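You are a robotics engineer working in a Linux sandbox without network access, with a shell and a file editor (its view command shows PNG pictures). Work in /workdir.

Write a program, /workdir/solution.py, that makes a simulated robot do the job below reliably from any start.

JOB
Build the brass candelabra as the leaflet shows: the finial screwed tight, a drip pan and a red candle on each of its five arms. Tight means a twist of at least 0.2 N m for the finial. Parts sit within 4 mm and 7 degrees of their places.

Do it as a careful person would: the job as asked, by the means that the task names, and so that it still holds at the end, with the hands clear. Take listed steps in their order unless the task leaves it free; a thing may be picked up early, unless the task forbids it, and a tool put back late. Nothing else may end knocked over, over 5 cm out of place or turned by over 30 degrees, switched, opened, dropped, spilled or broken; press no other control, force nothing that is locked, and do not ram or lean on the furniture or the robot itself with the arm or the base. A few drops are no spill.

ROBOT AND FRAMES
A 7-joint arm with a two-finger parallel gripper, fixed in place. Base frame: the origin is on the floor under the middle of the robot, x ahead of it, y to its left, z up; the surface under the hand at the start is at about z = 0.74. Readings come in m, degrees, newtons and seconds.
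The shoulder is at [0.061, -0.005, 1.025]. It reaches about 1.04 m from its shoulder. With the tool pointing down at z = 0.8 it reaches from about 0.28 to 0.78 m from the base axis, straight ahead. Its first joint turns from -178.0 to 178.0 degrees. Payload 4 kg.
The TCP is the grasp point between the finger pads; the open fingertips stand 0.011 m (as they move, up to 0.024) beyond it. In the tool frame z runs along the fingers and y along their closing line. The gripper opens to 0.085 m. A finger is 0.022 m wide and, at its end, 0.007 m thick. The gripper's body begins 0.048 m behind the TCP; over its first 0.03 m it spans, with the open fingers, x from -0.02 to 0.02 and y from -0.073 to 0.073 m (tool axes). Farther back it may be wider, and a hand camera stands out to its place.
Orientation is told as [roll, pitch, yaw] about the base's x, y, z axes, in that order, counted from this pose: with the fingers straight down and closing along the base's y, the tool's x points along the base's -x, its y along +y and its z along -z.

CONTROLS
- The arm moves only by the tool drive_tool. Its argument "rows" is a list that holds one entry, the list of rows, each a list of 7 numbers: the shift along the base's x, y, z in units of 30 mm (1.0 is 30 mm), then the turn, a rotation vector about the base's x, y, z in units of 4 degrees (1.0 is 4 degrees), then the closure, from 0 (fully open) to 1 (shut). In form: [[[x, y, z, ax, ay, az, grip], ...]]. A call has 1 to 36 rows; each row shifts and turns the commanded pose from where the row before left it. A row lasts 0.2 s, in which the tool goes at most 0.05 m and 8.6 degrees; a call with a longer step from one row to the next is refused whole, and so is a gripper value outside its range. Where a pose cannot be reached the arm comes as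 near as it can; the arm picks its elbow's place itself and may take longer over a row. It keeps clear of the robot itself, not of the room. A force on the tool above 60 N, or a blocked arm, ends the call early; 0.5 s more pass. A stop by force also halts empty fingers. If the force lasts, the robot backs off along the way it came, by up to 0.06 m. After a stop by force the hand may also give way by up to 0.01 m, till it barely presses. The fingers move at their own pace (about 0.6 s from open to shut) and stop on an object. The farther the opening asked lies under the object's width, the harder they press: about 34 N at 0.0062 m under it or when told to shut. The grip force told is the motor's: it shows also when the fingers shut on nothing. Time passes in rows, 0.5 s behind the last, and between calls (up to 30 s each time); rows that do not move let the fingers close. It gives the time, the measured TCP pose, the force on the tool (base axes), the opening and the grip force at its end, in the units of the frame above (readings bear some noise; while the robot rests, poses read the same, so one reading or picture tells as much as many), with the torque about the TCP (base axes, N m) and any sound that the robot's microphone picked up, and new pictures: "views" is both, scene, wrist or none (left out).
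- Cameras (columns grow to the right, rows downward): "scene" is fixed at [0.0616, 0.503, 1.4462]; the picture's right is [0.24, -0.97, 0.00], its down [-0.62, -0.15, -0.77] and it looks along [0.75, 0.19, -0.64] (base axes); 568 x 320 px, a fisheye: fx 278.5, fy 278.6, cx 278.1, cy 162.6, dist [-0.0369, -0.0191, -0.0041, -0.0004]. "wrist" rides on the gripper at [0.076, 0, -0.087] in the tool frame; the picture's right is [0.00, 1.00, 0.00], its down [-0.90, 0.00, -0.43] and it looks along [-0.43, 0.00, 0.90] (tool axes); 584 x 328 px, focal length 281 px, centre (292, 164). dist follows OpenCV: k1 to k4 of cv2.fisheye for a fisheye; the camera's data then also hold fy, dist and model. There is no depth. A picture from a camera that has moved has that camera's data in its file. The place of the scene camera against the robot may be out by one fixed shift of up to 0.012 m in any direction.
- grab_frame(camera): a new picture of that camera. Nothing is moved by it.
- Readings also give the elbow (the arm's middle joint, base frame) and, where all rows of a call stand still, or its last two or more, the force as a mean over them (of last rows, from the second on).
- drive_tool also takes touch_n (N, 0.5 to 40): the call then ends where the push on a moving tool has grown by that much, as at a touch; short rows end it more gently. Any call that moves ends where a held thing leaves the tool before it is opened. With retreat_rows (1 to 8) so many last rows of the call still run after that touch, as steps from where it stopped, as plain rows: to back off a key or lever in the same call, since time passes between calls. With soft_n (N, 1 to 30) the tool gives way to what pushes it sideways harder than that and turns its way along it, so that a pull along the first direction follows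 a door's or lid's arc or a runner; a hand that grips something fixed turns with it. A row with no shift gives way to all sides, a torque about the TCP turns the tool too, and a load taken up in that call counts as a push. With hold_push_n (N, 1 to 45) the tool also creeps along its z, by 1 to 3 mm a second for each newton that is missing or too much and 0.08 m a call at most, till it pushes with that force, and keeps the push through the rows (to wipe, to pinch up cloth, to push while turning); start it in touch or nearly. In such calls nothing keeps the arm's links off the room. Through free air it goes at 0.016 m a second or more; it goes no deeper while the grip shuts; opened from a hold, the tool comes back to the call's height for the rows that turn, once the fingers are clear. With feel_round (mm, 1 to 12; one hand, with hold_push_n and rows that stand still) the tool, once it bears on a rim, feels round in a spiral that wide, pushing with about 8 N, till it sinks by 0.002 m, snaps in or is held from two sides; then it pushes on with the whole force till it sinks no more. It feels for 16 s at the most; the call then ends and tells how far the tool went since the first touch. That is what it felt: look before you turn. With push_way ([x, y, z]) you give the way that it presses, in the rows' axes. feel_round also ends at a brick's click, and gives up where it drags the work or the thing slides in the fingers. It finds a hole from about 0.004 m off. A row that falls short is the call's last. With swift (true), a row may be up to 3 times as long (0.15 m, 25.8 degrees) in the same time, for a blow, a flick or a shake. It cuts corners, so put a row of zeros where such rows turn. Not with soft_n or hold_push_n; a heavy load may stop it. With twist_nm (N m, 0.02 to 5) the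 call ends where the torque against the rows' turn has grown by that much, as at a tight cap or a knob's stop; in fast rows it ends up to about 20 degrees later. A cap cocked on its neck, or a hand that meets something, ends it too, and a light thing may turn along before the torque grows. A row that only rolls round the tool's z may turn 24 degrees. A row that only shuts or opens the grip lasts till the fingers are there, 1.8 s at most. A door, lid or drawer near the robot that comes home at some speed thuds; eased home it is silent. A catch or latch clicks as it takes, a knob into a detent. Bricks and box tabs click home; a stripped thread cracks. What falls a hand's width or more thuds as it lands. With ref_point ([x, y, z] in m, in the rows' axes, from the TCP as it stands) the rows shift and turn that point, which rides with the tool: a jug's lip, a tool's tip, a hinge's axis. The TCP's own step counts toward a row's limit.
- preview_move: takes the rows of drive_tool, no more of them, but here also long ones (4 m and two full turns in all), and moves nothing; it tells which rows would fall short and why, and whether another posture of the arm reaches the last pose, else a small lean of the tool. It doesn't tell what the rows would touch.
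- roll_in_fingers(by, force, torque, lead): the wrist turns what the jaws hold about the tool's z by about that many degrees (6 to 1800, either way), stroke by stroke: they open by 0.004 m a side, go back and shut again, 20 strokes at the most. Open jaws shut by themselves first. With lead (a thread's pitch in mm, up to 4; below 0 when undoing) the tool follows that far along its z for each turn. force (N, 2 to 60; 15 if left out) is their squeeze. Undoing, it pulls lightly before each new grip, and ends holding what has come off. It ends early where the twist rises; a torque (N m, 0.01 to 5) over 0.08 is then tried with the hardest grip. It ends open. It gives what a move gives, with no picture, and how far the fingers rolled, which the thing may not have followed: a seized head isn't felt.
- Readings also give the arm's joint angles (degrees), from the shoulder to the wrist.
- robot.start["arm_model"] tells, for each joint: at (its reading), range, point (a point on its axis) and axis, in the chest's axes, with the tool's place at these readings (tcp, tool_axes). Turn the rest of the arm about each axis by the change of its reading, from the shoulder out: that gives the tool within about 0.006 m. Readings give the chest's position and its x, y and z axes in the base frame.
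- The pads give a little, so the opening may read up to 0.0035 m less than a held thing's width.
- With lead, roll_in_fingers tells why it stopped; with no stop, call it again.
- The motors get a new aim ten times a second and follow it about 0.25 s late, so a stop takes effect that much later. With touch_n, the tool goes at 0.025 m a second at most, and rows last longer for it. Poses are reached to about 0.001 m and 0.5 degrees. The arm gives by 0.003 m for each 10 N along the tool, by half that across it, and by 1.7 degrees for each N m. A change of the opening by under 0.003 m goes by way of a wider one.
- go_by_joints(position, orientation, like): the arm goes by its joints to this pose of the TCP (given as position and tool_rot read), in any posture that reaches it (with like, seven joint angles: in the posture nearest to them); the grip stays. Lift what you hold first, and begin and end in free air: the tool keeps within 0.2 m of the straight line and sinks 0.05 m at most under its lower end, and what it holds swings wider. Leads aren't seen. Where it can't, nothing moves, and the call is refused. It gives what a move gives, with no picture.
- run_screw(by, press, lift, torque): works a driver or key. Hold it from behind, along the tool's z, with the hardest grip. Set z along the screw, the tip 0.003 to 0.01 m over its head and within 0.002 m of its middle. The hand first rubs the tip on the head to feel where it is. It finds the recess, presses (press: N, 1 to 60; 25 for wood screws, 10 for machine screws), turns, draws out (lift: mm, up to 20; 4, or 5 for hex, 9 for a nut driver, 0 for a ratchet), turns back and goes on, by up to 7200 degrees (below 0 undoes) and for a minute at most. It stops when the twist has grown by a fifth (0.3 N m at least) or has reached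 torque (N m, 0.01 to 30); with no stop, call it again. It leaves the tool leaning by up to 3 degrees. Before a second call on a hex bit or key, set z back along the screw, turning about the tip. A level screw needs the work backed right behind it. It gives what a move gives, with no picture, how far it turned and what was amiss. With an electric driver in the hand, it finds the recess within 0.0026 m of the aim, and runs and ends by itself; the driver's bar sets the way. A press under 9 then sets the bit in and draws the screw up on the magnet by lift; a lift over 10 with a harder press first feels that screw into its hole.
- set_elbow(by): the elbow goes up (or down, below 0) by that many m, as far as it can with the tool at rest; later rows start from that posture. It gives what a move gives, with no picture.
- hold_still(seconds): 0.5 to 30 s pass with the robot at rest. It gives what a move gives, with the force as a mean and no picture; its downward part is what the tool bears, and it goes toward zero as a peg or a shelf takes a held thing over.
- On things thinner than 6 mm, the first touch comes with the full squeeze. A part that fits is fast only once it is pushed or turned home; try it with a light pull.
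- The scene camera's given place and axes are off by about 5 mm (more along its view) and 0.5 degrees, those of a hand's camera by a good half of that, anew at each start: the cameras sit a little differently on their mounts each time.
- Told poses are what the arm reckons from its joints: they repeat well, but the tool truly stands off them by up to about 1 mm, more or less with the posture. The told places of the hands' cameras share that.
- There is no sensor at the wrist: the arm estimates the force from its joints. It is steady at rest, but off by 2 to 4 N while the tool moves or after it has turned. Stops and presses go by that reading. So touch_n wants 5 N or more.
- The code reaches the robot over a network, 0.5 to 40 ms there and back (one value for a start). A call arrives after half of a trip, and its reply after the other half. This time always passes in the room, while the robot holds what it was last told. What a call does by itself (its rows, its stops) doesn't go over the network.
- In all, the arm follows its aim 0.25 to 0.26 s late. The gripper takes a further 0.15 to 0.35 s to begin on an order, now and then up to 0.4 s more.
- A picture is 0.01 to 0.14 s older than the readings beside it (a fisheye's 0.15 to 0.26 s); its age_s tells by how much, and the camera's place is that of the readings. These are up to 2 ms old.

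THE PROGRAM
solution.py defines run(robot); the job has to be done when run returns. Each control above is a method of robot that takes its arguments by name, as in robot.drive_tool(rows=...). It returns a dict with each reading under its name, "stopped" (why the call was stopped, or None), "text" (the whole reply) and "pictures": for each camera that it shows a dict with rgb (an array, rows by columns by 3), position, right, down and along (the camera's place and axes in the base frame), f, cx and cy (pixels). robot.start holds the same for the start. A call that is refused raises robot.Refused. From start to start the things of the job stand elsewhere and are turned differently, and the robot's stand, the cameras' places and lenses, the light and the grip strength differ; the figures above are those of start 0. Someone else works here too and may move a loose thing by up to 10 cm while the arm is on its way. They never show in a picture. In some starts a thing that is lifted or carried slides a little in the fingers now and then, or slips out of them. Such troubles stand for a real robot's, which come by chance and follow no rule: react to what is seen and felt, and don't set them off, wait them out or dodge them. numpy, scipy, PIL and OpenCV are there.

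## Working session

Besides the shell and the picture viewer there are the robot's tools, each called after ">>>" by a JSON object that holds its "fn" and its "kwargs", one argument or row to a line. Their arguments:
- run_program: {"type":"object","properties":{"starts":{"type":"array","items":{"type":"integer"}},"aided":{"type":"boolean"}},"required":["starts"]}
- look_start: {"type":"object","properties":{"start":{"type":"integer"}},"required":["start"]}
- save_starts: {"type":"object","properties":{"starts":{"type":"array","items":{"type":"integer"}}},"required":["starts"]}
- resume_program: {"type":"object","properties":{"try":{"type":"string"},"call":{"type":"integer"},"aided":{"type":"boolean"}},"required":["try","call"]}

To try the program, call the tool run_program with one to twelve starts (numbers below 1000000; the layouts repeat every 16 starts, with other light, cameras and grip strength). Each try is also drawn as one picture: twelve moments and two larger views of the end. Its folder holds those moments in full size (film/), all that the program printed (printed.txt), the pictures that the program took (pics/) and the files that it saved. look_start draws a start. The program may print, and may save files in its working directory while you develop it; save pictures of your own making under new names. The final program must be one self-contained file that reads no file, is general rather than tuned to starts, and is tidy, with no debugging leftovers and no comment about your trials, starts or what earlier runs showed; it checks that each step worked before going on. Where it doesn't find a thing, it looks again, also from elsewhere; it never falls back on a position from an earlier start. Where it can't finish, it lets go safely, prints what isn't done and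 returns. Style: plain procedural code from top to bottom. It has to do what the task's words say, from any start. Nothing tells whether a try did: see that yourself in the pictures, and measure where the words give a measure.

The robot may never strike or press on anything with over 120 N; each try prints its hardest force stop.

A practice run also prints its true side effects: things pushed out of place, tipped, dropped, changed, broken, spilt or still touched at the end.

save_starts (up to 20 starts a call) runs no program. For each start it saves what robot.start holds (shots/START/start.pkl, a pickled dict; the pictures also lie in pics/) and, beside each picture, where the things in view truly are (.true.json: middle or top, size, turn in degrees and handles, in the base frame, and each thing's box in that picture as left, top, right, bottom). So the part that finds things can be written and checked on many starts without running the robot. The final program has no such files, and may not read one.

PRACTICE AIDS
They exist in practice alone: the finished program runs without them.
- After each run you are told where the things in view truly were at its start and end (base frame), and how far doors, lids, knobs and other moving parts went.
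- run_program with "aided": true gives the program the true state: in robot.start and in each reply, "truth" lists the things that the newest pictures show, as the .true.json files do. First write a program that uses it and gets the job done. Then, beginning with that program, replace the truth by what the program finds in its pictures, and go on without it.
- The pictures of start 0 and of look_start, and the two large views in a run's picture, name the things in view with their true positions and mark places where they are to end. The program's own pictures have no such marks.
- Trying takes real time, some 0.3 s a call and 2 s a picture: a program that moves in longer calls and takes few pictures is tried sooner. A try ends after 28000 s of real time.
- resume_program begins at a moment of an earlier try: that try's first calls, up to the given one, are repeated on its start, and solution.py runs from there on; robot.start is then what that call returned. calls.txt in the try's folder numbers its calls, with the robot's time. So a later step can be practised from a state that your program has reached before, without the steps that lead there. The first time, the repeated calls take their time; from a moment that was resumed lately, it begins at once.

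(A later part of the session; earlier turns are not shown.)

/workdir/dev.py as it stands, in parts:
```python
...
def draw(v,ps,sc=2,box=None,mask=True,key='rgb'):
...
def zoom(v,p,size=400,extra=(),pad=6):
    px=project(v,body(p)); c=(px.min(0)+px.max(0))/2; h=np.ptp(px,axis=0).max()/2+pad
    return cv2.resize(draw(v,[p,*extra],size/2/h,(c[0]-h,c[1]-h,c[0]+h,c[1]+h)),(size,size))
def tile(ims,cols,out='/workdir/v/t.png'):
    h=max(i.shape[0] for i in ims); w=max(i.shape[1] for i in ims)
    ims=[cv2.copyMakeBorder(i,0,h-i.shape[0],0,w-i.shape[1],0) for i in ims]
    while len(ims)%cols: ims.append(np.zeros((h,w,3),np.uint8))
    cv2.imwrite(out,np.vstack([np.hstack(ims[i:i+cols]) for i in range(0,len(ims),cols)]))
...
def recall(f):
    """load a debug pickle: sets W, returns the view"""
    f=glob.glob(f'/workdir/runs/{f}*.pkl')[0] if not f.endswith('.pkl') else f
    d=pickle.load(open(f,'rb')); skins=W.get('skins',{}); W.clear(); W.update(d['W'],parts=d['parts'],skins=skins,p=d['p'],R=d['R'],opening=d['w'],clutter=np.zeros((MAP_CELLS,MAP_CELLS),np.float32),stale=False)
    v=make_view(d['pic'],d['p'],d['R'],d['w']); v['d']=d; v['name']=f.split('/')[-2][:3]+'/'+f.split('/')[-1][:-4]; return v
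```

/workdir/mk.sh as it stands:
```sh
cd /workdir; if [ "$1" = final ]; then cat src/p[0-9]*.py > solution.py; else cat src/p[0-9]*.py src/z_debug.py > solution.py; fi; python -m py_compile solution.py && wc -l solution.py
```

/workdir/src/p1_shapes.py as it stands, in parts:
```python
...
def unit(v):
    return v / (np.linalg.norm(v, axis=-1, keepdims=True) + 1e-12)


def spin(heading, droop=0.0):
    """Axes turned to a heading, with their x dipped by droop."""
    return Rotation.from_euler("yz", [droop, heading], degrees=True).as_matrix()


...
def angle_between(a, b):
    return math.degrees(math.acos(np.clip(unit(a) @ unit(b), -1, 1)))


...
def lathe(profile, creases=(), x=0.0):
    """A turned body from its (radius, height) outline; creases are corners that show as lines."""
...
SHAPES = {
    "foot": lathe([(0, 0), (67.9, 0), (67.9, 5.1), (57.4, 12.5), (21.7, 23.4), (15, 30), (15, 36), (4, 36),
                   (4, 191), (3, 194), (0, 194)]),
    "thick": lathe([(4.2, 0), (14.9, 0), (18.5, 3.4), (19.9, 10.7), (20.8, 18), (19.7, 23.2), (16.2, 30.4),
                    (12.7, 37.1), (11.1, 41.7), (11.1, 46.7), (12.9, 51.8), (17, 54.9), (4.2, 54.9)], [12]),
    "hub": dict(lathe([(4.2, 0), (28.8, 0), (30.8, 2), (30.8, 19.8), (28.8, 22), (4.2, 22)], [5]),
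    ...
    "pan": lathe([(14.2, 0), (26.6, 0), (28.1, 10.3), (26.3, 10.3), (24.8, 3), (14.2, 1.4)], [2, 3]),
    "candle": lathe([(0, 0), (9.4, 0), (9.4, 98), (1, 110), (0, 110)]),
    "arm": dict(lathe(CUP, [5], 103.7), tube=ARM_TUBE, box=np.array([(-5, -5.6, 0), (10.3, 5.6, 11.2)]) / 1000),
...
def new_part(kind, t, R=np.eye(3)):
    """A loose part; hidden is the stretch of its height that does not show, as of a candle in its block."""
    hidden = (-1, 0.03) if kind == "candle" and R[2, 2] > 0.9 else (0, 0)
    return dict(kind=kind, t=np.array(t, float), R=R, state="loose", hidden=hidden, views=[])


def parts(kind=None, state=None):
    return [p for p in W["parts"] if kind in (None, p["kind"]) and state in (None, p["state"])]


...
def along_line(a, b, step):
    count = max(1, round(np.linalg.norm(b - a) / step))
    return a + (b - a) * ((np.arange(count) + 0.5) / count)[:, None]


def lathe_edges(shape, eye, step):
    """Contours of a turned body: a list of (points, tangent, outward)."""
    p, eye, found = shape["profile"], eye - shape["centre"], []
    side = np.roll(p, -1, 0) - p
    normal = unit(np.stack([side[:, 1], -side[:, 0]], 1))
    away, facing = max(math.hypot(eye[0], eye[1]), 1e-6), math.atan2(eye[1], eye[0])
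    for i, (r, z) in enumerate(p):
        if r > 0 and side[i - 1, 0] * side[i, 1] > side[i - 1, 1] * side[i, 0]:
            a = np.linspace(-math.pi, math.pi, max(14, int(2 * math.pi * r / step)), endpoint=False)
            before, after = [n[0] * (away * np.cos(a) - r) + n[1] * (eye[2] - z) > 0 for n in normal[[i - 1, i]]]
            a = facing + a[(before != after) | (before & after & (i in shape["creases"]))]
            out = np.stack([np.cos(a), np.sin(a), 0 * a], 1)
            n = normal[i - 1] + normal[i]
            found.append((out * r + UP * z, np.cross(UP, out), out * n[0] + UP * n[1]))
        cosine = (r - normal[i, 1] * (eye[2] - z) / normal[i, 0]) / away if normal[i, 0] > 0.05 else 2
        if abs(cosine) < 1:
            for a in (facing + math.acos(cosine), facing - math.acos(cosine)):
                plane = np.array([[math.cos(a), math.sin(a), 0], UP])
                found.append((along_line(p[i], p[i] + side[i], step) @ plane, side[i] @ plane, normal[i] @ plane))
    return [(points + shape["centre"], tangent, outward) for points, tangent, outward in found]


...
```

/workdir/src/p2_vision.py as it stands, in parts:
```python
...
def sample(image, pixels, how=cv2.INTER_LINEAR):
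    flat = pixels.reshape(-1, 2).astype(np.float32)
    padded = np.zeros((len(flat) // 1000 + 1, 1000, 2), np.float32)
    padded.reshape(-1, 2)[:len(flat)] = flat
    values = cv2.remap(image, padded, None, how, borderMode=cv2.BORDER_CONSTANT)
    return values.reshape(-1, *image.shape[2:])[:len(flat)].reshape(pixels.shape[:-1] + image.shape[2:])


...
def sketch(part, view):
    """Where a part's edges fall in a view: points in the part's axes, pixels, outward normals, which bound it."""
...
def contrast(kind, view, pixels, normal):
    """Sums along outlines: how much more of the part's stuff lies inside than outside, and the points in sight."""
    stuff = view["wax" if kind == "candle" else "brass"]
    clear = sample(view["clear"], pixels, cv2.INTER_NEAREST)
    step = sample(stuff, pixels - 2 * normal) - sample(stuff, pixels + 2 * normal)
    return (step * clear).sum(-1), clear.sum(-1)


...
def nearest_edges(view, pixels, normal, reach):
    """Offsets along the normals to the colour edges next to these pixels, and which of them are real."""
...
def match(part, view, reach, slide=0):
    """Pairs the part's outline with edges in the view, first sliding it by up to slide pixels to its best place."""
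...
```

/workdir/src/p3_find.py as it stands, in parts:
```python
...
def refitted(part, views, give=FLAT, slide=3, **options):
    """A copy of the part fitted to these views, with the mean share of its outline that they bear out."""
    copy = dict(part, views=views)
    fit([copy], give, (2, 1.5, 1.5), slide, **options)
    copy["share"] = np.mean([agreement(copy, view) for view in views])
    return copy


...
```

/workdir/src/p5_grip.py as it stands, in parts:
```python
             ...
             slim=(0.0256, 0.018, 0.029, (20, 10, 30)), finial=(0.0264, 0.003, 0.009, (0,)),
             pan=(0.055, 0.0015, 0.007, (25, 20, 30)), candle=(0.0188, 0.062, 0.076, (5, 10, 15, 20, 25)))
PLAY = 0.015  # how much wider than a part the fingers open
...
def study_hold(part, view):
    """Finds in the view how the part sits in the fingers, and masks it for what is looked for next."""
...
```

View /workdir/v/t.png

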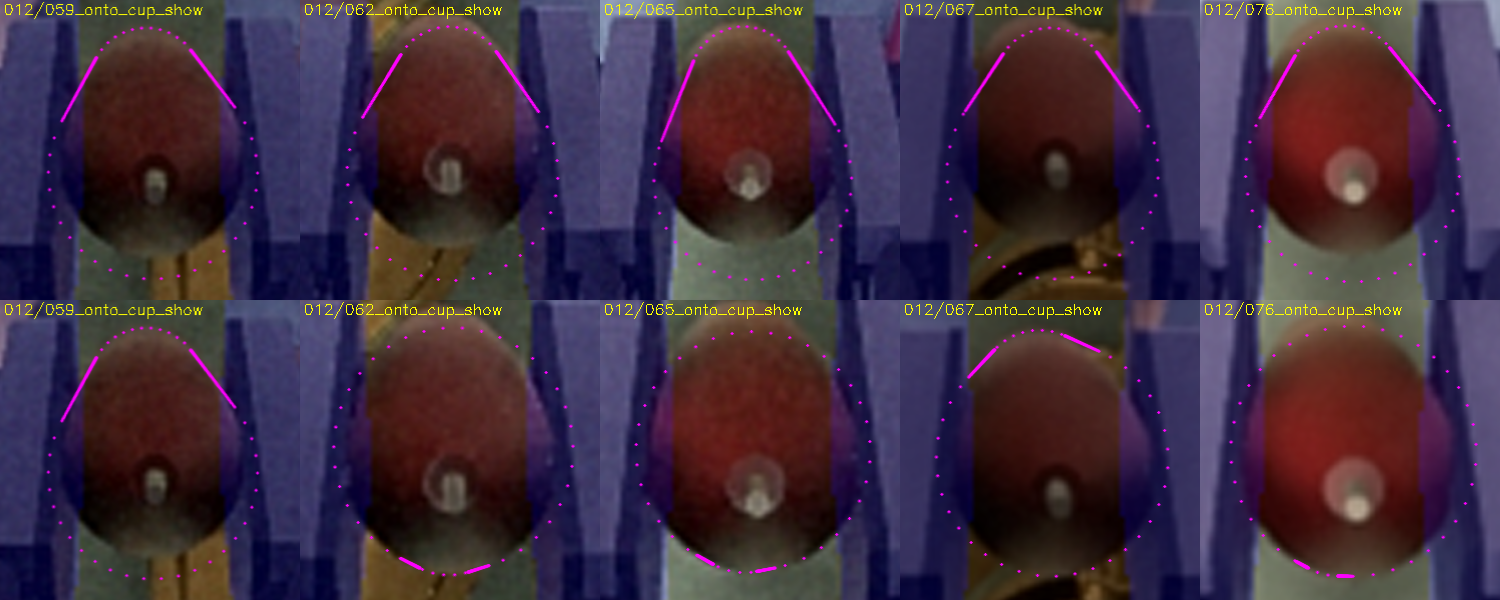

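```bash
cd /workdir; cat shp2.py | head -60; python - <<'E'
from dev import *
v=recall('012_start0/068')
for t in v['d']['truth']: 
    if 'candle' in t['name']: print(t)
ims=[]
for n,box in (('012_start0/068',(470,60,590,180)),('012_start0/069',(290,100,370,200)),('012_start0/072',(0,0,584,328)),('012_start0/058',(0,0,584,328))):
    v=recall(n); ims.append(draw(v,[],400/(box[3]-box[1]),box,mask=False))
tile(ims[1:],3)
E
```

```text
import sys; sys.path.insert(0,'src')
from geo import *
np.set_printoptions(precision=2,suppress=True,linewidth=200)
fix,C,dv=pickle.load(open('cal0.pkl','rb'))
def rob(r): return np.sign(r)*np.sqrt(np.log1p(r*r))
def sock(y):
    r0,r1,w=y[:3]; t=np.linspace(.2,.8,5); P=[];T=[];N=[]
    for k in range(5):
        a=math.radians(y[3]+72*k); e=np.array([math.cos(a),math.sin(a),0]); f=np.array([-e[1],e[0],0])
        for s in t:
            P+=[e*r0+f*w*(2*s-1),e*r1+f*w*(2*s-1),e*(r0+(r1-r0)*s)+f*w,e*(r0+(r1-r0)*s)-f*w]; T+=[f,f,e,e]; N+=[-e,e,f,-f]
    return np.array(P)/1000,np.array(T),np.array(N)
def hubfit(H,xy,z):
    v=H[0]; sc=[sample(v['img'],project(v,np.array([[xy[0]+19.5*math.cos(math.radians(a+72*k)),xy[1]+19.5*math.sin(math.radians(a+72*k)),z] for k in range(5)])/1000)[None])[...,0].sum() for a in range(72)]
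    y=np.r_[14.5,25,4.3,np.argmin(sc),np.tile(xy,len(H))]
    for reach in [4,3,2,1.5,1.5]:
        P,T,N=sock(y); obs=[]
        for i,v in enumerate(H):
            px,n=normals(v,P+np.r_[y[4+2*i:6+2*i],z]/1000,T,N); off,ok=edges(v,px,n,reach); obs.append((ok,(px+n*off[:,None])[ok],n[ok]))
        s=least_squares(lambda y:np.concatenate([rob(((project(H[i],sock(y)[0][ok]+np.r_[y[4+2*i:6+2*i],z]/1000)-e)*n).sum(1)/.3) for i,(ok,e,n) in enumerate(obs)]),y); y=s.x
    print('sockets',y,np.median(abs(s.fun))*.3)
hubfit([load(f'runs/005_start0/{n}.pkl',fix) for n in ['v13','v10','v12','v14','v15']]+[load('runs/004_start0/hub.pkl',fix)]+[load(f'runs/007_start0/{n}.pkl',fix) for n in ['thick1','hub0']],[132.5,475.1],762)
hubfit([load('runs/007_start0/r0.pkl',fix)],[302.1,576.3],853)
# fingers: back-project onto the pad planes
def tip(w): return 0.011+math.sqrt(0.05715**2-(w/2-0.00543)**2)-0.0435
ims=[]
for f in ['runs/007_start0/hub0.pkl','runs/005_start0/v00.pkl','runs/005_start0/g025.pkl','runs/005_start0/g075.pkl']:
    v=load(f,fix); d=v['d']; w=d['w']; print(w,(v['c']-d['p'])@d['R']*1000, (v['c0']-d['p'])@d['R']*1000, (d['R'].T@v['A0']).ravel().round(4).tolist())
    P=[]
    for s in (-1,1):
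        for t in np.linspace(0,1,25):
            for x in (-.011,.011):
                for y in (0,.007): P.append([x,s*(w/2+y),tip(w)-0.0375*t])
            for y in (0,.007): P.append([-.011+.022*t,s*(w/2+y),tip(w)])
    px=project(v,np.array(P)@d['R'].T+d['p']); v['img']=v['img']**0.5*12
    ims+=[crop(v,px[:len(px)//2].mean(0),55,[((255,0,255),px)],4),crop(v,px[len(px)//2:].mean(0),55,[((255,0,255),px)],4)]
cv2.imwrite('v/t.png',tile(ims,4))
{'name': 'dinner candle', 'centre': [0.227, 0.615, 0.749], 'size': [0.019, 0.019, 0.11], 'yaw': 0.0, 'tilt': 91, 'foot_top_z': [0.738, 0.759]}
{'name': 'dinner candle', 'centre': [0.416, 0.536, 0.749], 'size': [0.019, 0.019, 0.11], 'yaw': 160.0, 'tilt': 91, 'foot_top_z': [0.735, 0.763]}
{'name': 'dinner candle', 'centre': [0.168, 0.469, 0.749], 'size': [0.019, 0.019, 0.11], 'yaw': -13.0, 'tilt': 91, 'foot_top_z': [0.736, 0.761]}
```

View /workdir/v/t.png

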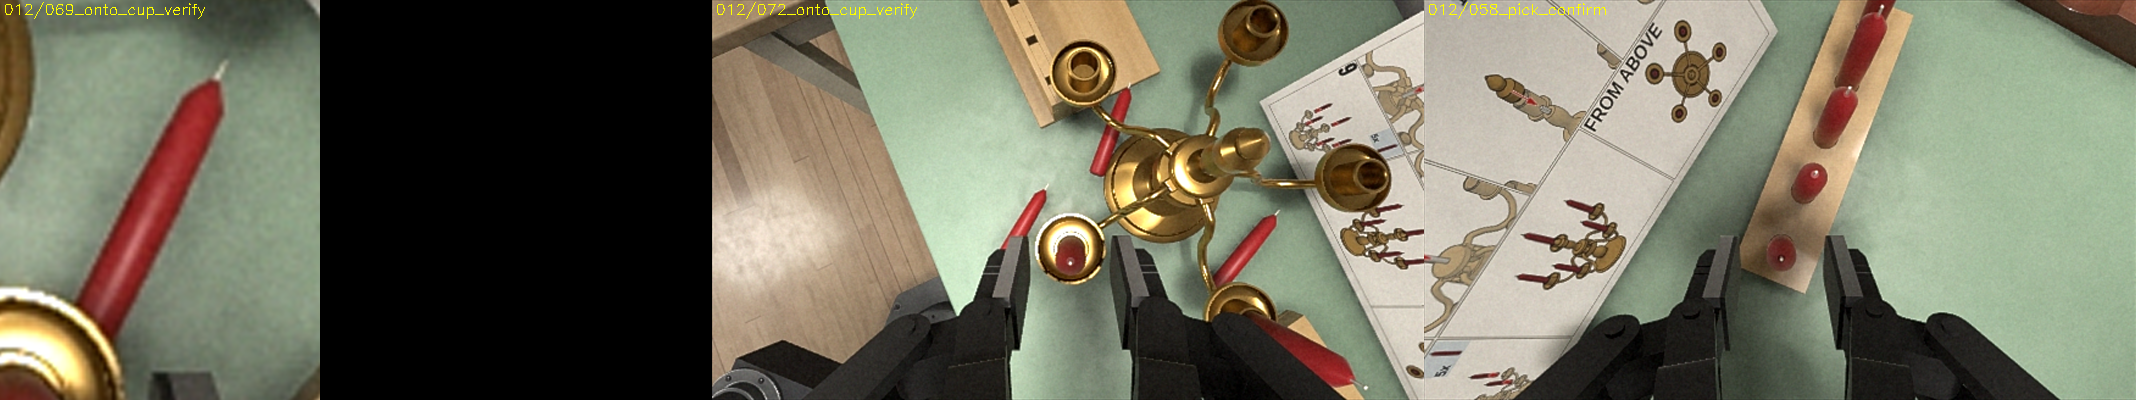

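```bash
cd /workdir; python - <<'E'
import re
def sub(f,a,b,c=1):
    s=open(f).read(); assert a in s,(f,a); open(f,'w').write(s.replace(a,b,c))
sub('src/p1_shapes.py',"""                found.append((along_line(p[i], p[i] + side[i], step) @ plane, side[i] @ plane, normal[i] @ plane))""",
"""                slant = np.linalg.norm(np.cross(unit(side[i] @ plane), unit(eye - (p[i] + side[i] / 2) @ plane)))
                points = along_line(p[i], p[i] + side[i], step / max(slant, 0.05))
                found.append((points @ plane, side[i] @ plane, normal[i] @ plane))""")
E
cat > t8.py <<'E'
from dev import *
from scipy.optimize import least_squares
data=[]
for n in ('012_start0/059','012_start0/062','012_start0/065','012_start0/068','012_start11/067','012_start11/076','012_start11/070'):
    v=recall(n); p=parts(state='held')[0]; data.append((v,p,(1,1,0.1,0.3,0.3,0)))
for n in ('012_start0/058','012_start0/061','012_start0/064','012_start11/066','012_start11/069'):
    v=recall(n)
    for p in parts('candle','loose'):
        if match(p,v,1.5)['sight']>0.8: data.append((v,p,(3,3,0,1,1,0)))
for n,c,yaws in (('012_start0/069',(0.168,0.469),0),('012_start0/072',(0.227,0.615),0),('012_start0/072',(0.416,0.536),0),('012_start0/068',(0.416,0.536),0),('012_start0/069',(0.416,0.536),0)):
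    v=recall(n); best=None
    for h in range(0,360,4):
        R=spin(h,90.7); p=new_part('candle',np.r_[c,0.749]-R[:,2]*0.055,R); _,px,nn,b=sketch(p,v); s=contrast('candle',v,px,nn)[0]
        if best is None or s>best[0]: best=(s,p)
    if best[0]>20: data.append((v,best[1],(3,3,0,0,0,3)))
def setp(x): SHAPES['candle']=lathe([(0,0),(x[0],0),(x[1],x[2]),(x[3],110),(0,110)])
x=np.array([9.5,8.3,95,2.5])
def cost(x,refit=False):
    setp(x); tot=0
    for i,(v,p,g) in enumerate(data):
        q=refitted(p,[v],g,2 if refit else 0)
        if refit: data[i]=(v,q,g)
        _,px,nn,b=sketch(q,v); cl=sample(v['clear'],px,cv2.INTER_NEAREST)>0
        off,real=nearest_edges(v,px[cl],nn[cl],2); tot+=np.mean(np.where(real,np.log1p((off/0.4)**2),3))
    return tot/len(data)
print(len(data),cost(x,True))
for st in (1,0.5):
  for k,d in enumerate((0.2,0.3,2,0.6)):
    cs=[(cost(x+np.eye(4)[k]*d*st*j),j) for j in (-2,-1,0,1,2)]; print(k,np.array([c for c,_ in cs])); x=x+np.eye(4)[k]*d*st*min(cs)[1]
  print(x,cost(x,True))
tile([zoom(v,p,250) for v,p,g in data[:4]+data[7:11]+data[-4:]],6)
E
python t8.py
```

```text
29 0.6995123320889822
0 [0.76 0.7  0.64 0.61 0.56]
1 [0.95 0.71 0.56 0.6  0.87]
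2 [0.75 0.63 0.56 0.52 0.55]
3 [0.52 0.52 0.52 0.52 0.54]
[ 9.9  8.3 97.   2.5] 0.5519001729817241
0 [0.55 0.54 0.52 0.53 0.53]
1 [0.62 0.5  0.52 0.53 0.68]
2 [0.58 0.54 0.5  0.5  0.5 ]
3 [0.48 0.48 0.5  0.5  0.51]
[ 9.9   8.15 99.    1.9 ] 0.4991443017405667
```

View /workdir/v/t.png

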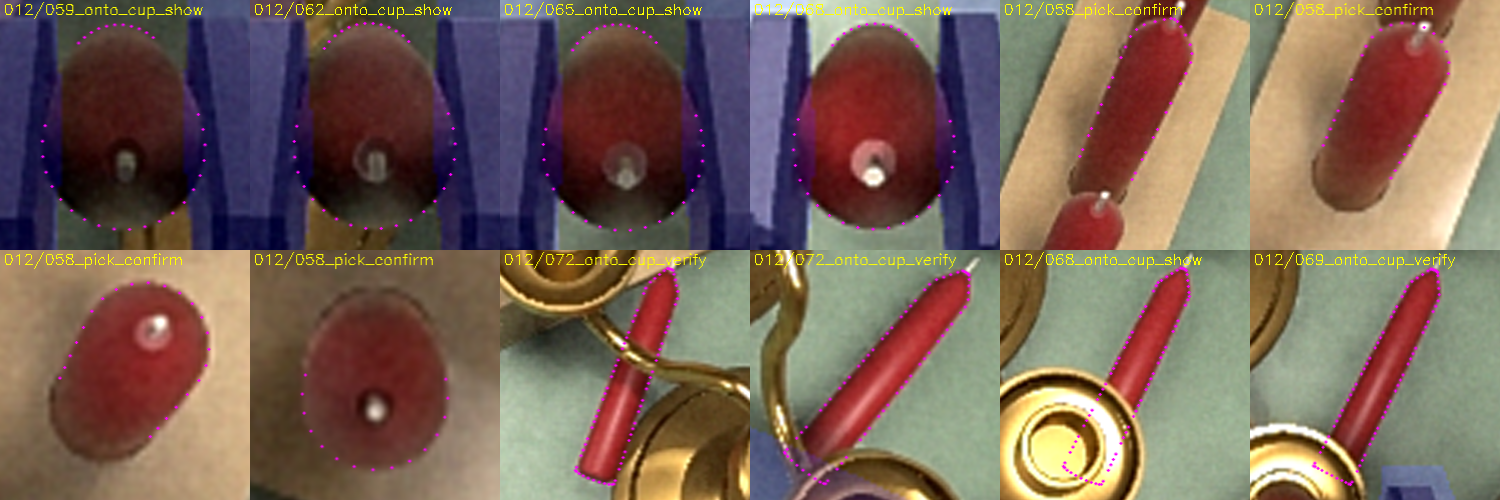

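```bash
cd /workdir; python - <<'E'
def sub(f,a,b,c=1):
    s=open(f).read(); assert a in s,(f,a); open(f,'w').write(s.replace(a,b,c))
sub('src/p1_shapes.py',"lathe([(0, 0), (9.4, 0), (9.4, 98), (1, 110), (0, 110)])","lathe([(0, 0), (9.5, 0), (9.5, 22), (8.15, 98.5), (2, 110), (0, 110)])")
sub('src/p5_grip.py',"candle=(0.0188,","candle=(0.0174,")
E
cat > t8.py <<'E'
from dev import *
for run in ('012_start0','012_start11'):
    for f in sorted(glob.glob(f'runs/{run}/*_show.pkl')):
        v=recall('/workdir/'+f); p=parts(state='held')[0]; t0=p['t'].copy(); R0=p['R'].copy()
        study_hold(p,v)
        print(v['name'],p['kind'],'%.2f'%p['share'],(p['t']-t0)*1000,'%.1f'%angle_between(p['R'][:,2],R0[:,2]))
E
python t8.py | grep -v ' 0.0$'; python t5.py 7 0 5 14 2>&1 | cut -c1-200 | tail -30; sh mk.sh
```

```text
012/017_plug_in_show arm 0.88 [ 0.07  0.01 -0.01] 0.6
012/020_plug_in_show arm 0.86 [-0.   -0.17 -0.01] 0.5
012/023_plug_in_show arm 0.88 [-0.25 -0.59 -0.02] 0.8
012/026_plug_in_show arm 0.84 [-0.08 -0.27 -0.02] 0.6
012/029_plug_in_show arm 0.87 [ 0.15 -0.15  0.  ] 0.2
012/059_onto_cup_show candle 1.00 [ 0.2   1.97 -0.  ] 0.4
012/062_onto_cup_show candle 0.81 [ 0.5   1.83 -0.  ] 0.3
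012/065_onto_cup_show candle 0.97 [-1.05  1.37 -0.  ] 0.2
012/068_onto_cup_show candle 0.94 [ 0.    1.22 -0.  ] 0.1
012/071_onto_cup_show candle 0.97 [0.04 0.69 0.01] 0.6
012/017_plug_in_show arm 0.90 [ 0.45  0.17 -0.  ] 0.1
012/020_plug_in_show arm 0.85 [0.64 0.31 0.02] 0.4
012/023_plug_in_show arm 0.89 [0.52 0.26 0.  ] 0.2
012/026_plug_in_show arm 0.89 [ 0.3   0.06 -0.  ] 0.1
012/029_plug_in_show arm 0.86 [0.58 0.32 0.  ] 0.3
012/067_onto_cup_show candle 0.85 [0.77 2.23 6.48] 0.6
012/070_onto_cup_show candle 0.71 [1.2  1.25 0.  ] 0.5
012/073_onto_cup_show candle 0.97 [ 0.31  1.75 -0.  ] 0.2
012/076_onto_cup_show candle 0.93 [-0.81  0.18 -0.  ] 0.4
012/077_onto_cup_show candle 1.00 [-7.43 14.58  0.85] 8.3
012/078_onto_cup_show candle 0.87 [-0.25  0.24  6.79] 0.1
012/081_onto_cup_show candle 1.00 [0.18 0.56 0.  ] 0.1
    cover  [0.90 n5 e1.2] rest 0.38 0.39 0.59
    slim  [0.72 n5 e0.8] rest 0.43 0.41 0.45
    finial  [0.83 n6 e99.0] rest 0.55 0.43 0.41
    pan  [0.84 n4 e0.8] [0.82 n3 e99.0] [0.80 n6 e0.7] [0.79 n6 e0.3] [0.78 n5 e0.1] rest 0.35 0.40
    candle  [0.96 n1 e93.3] [0.92 n2 e46.8] [0.88 n3 e0.3] [0.86 n4 e0.4] [0.82 n4 e0.8] rest 0.35
    arm  [0.87 n1 e1.0] [0.86 n1 e1.2] [0.85 n2 e0.5] [0.83 n4 e46.7] [0.82 n1 e1.4] rest
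hub 0.10922684476489053
gone []
5 fix [-2.73  0.44  1.1 ] [-0.1  -0.26 -0.04] table 0.7397 [2.6 9.2 1.6 1.5] 21
    foot  [0.76 n7 e0.9] rest
    hub  [0.52 n4 e0.4] rest 0.32 0.34
    thick  [0.81 n6 e0.5] rest 0.49 0.34 0.35
    cover  [0.83 n4 e0.5] rest 0.34 0.37
    slim  [0.69 n5 e0.1] rest 0.44 0.34 0.38
    finial  [0.65 n6 e99.0] rest 0.45 0.46 0.38
    pan  [0.75 n6 e1.4] [0.73 n6 e1.3] [0.70 n3 e1.8] [0.69 n3 e99.0] [0.68 n4 e1.2] rest 0.36
    candle  [0.90 n1 e47.5] [0.90 n1 e94.3] [0.89 n1 e0.4] [0.87 n2 e0.2] [0.76 n3 e0.1] rest 0.55
    arm  [0.81 n1 e1.4] [0.80 n1 e0.2] [0.78 n1 e0.9] [0.77 n3 e46.6] [0.77 n1 e1.2] rest
hub 0.14488956924066088
gone []
14 fix [-0.15  1.68  2.33] [0.15 0.2  0.03] table 0.7419 [1.8 9.5 2.4 1.6] 21
    foot  [0.86 n7 e0.3] rest
    hub  [0.57 n4 e0.8] rest 0.33
    thick  [0.88 n6 e0.8] rest 0.52 0.35 0.36
    cover  [0.88 n4 e1.0] rest 0.32 0.32
    slim  [0.86 n6 e0.2] rest 0.49 0.33 0.38
    finial  [0.76 n5 e99.0] rest 0.55 0.43 0.34
    pan  [0.84 n3 e99.0] [0.82 n4 e1.4] [0.77 n4 e1.4] [0.72 n6 e0.5] [0.70 n5 e0.9] rest 0.36 0.34
    candle  [0.89 n2 e1.1] [0.86 n2 e95.5] [0.85 n2 e48.1] [0.84 n4 e0.3] [0.80 n4 e0.1] rest 0.38
    arm  [0.84 n2 e2.2] [0.80 n2 e2.1] [0.79 n3 e47.2] [0.78 n2 e2.0] [0.74 n3 e1.4] rest
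1447 solution.py
```

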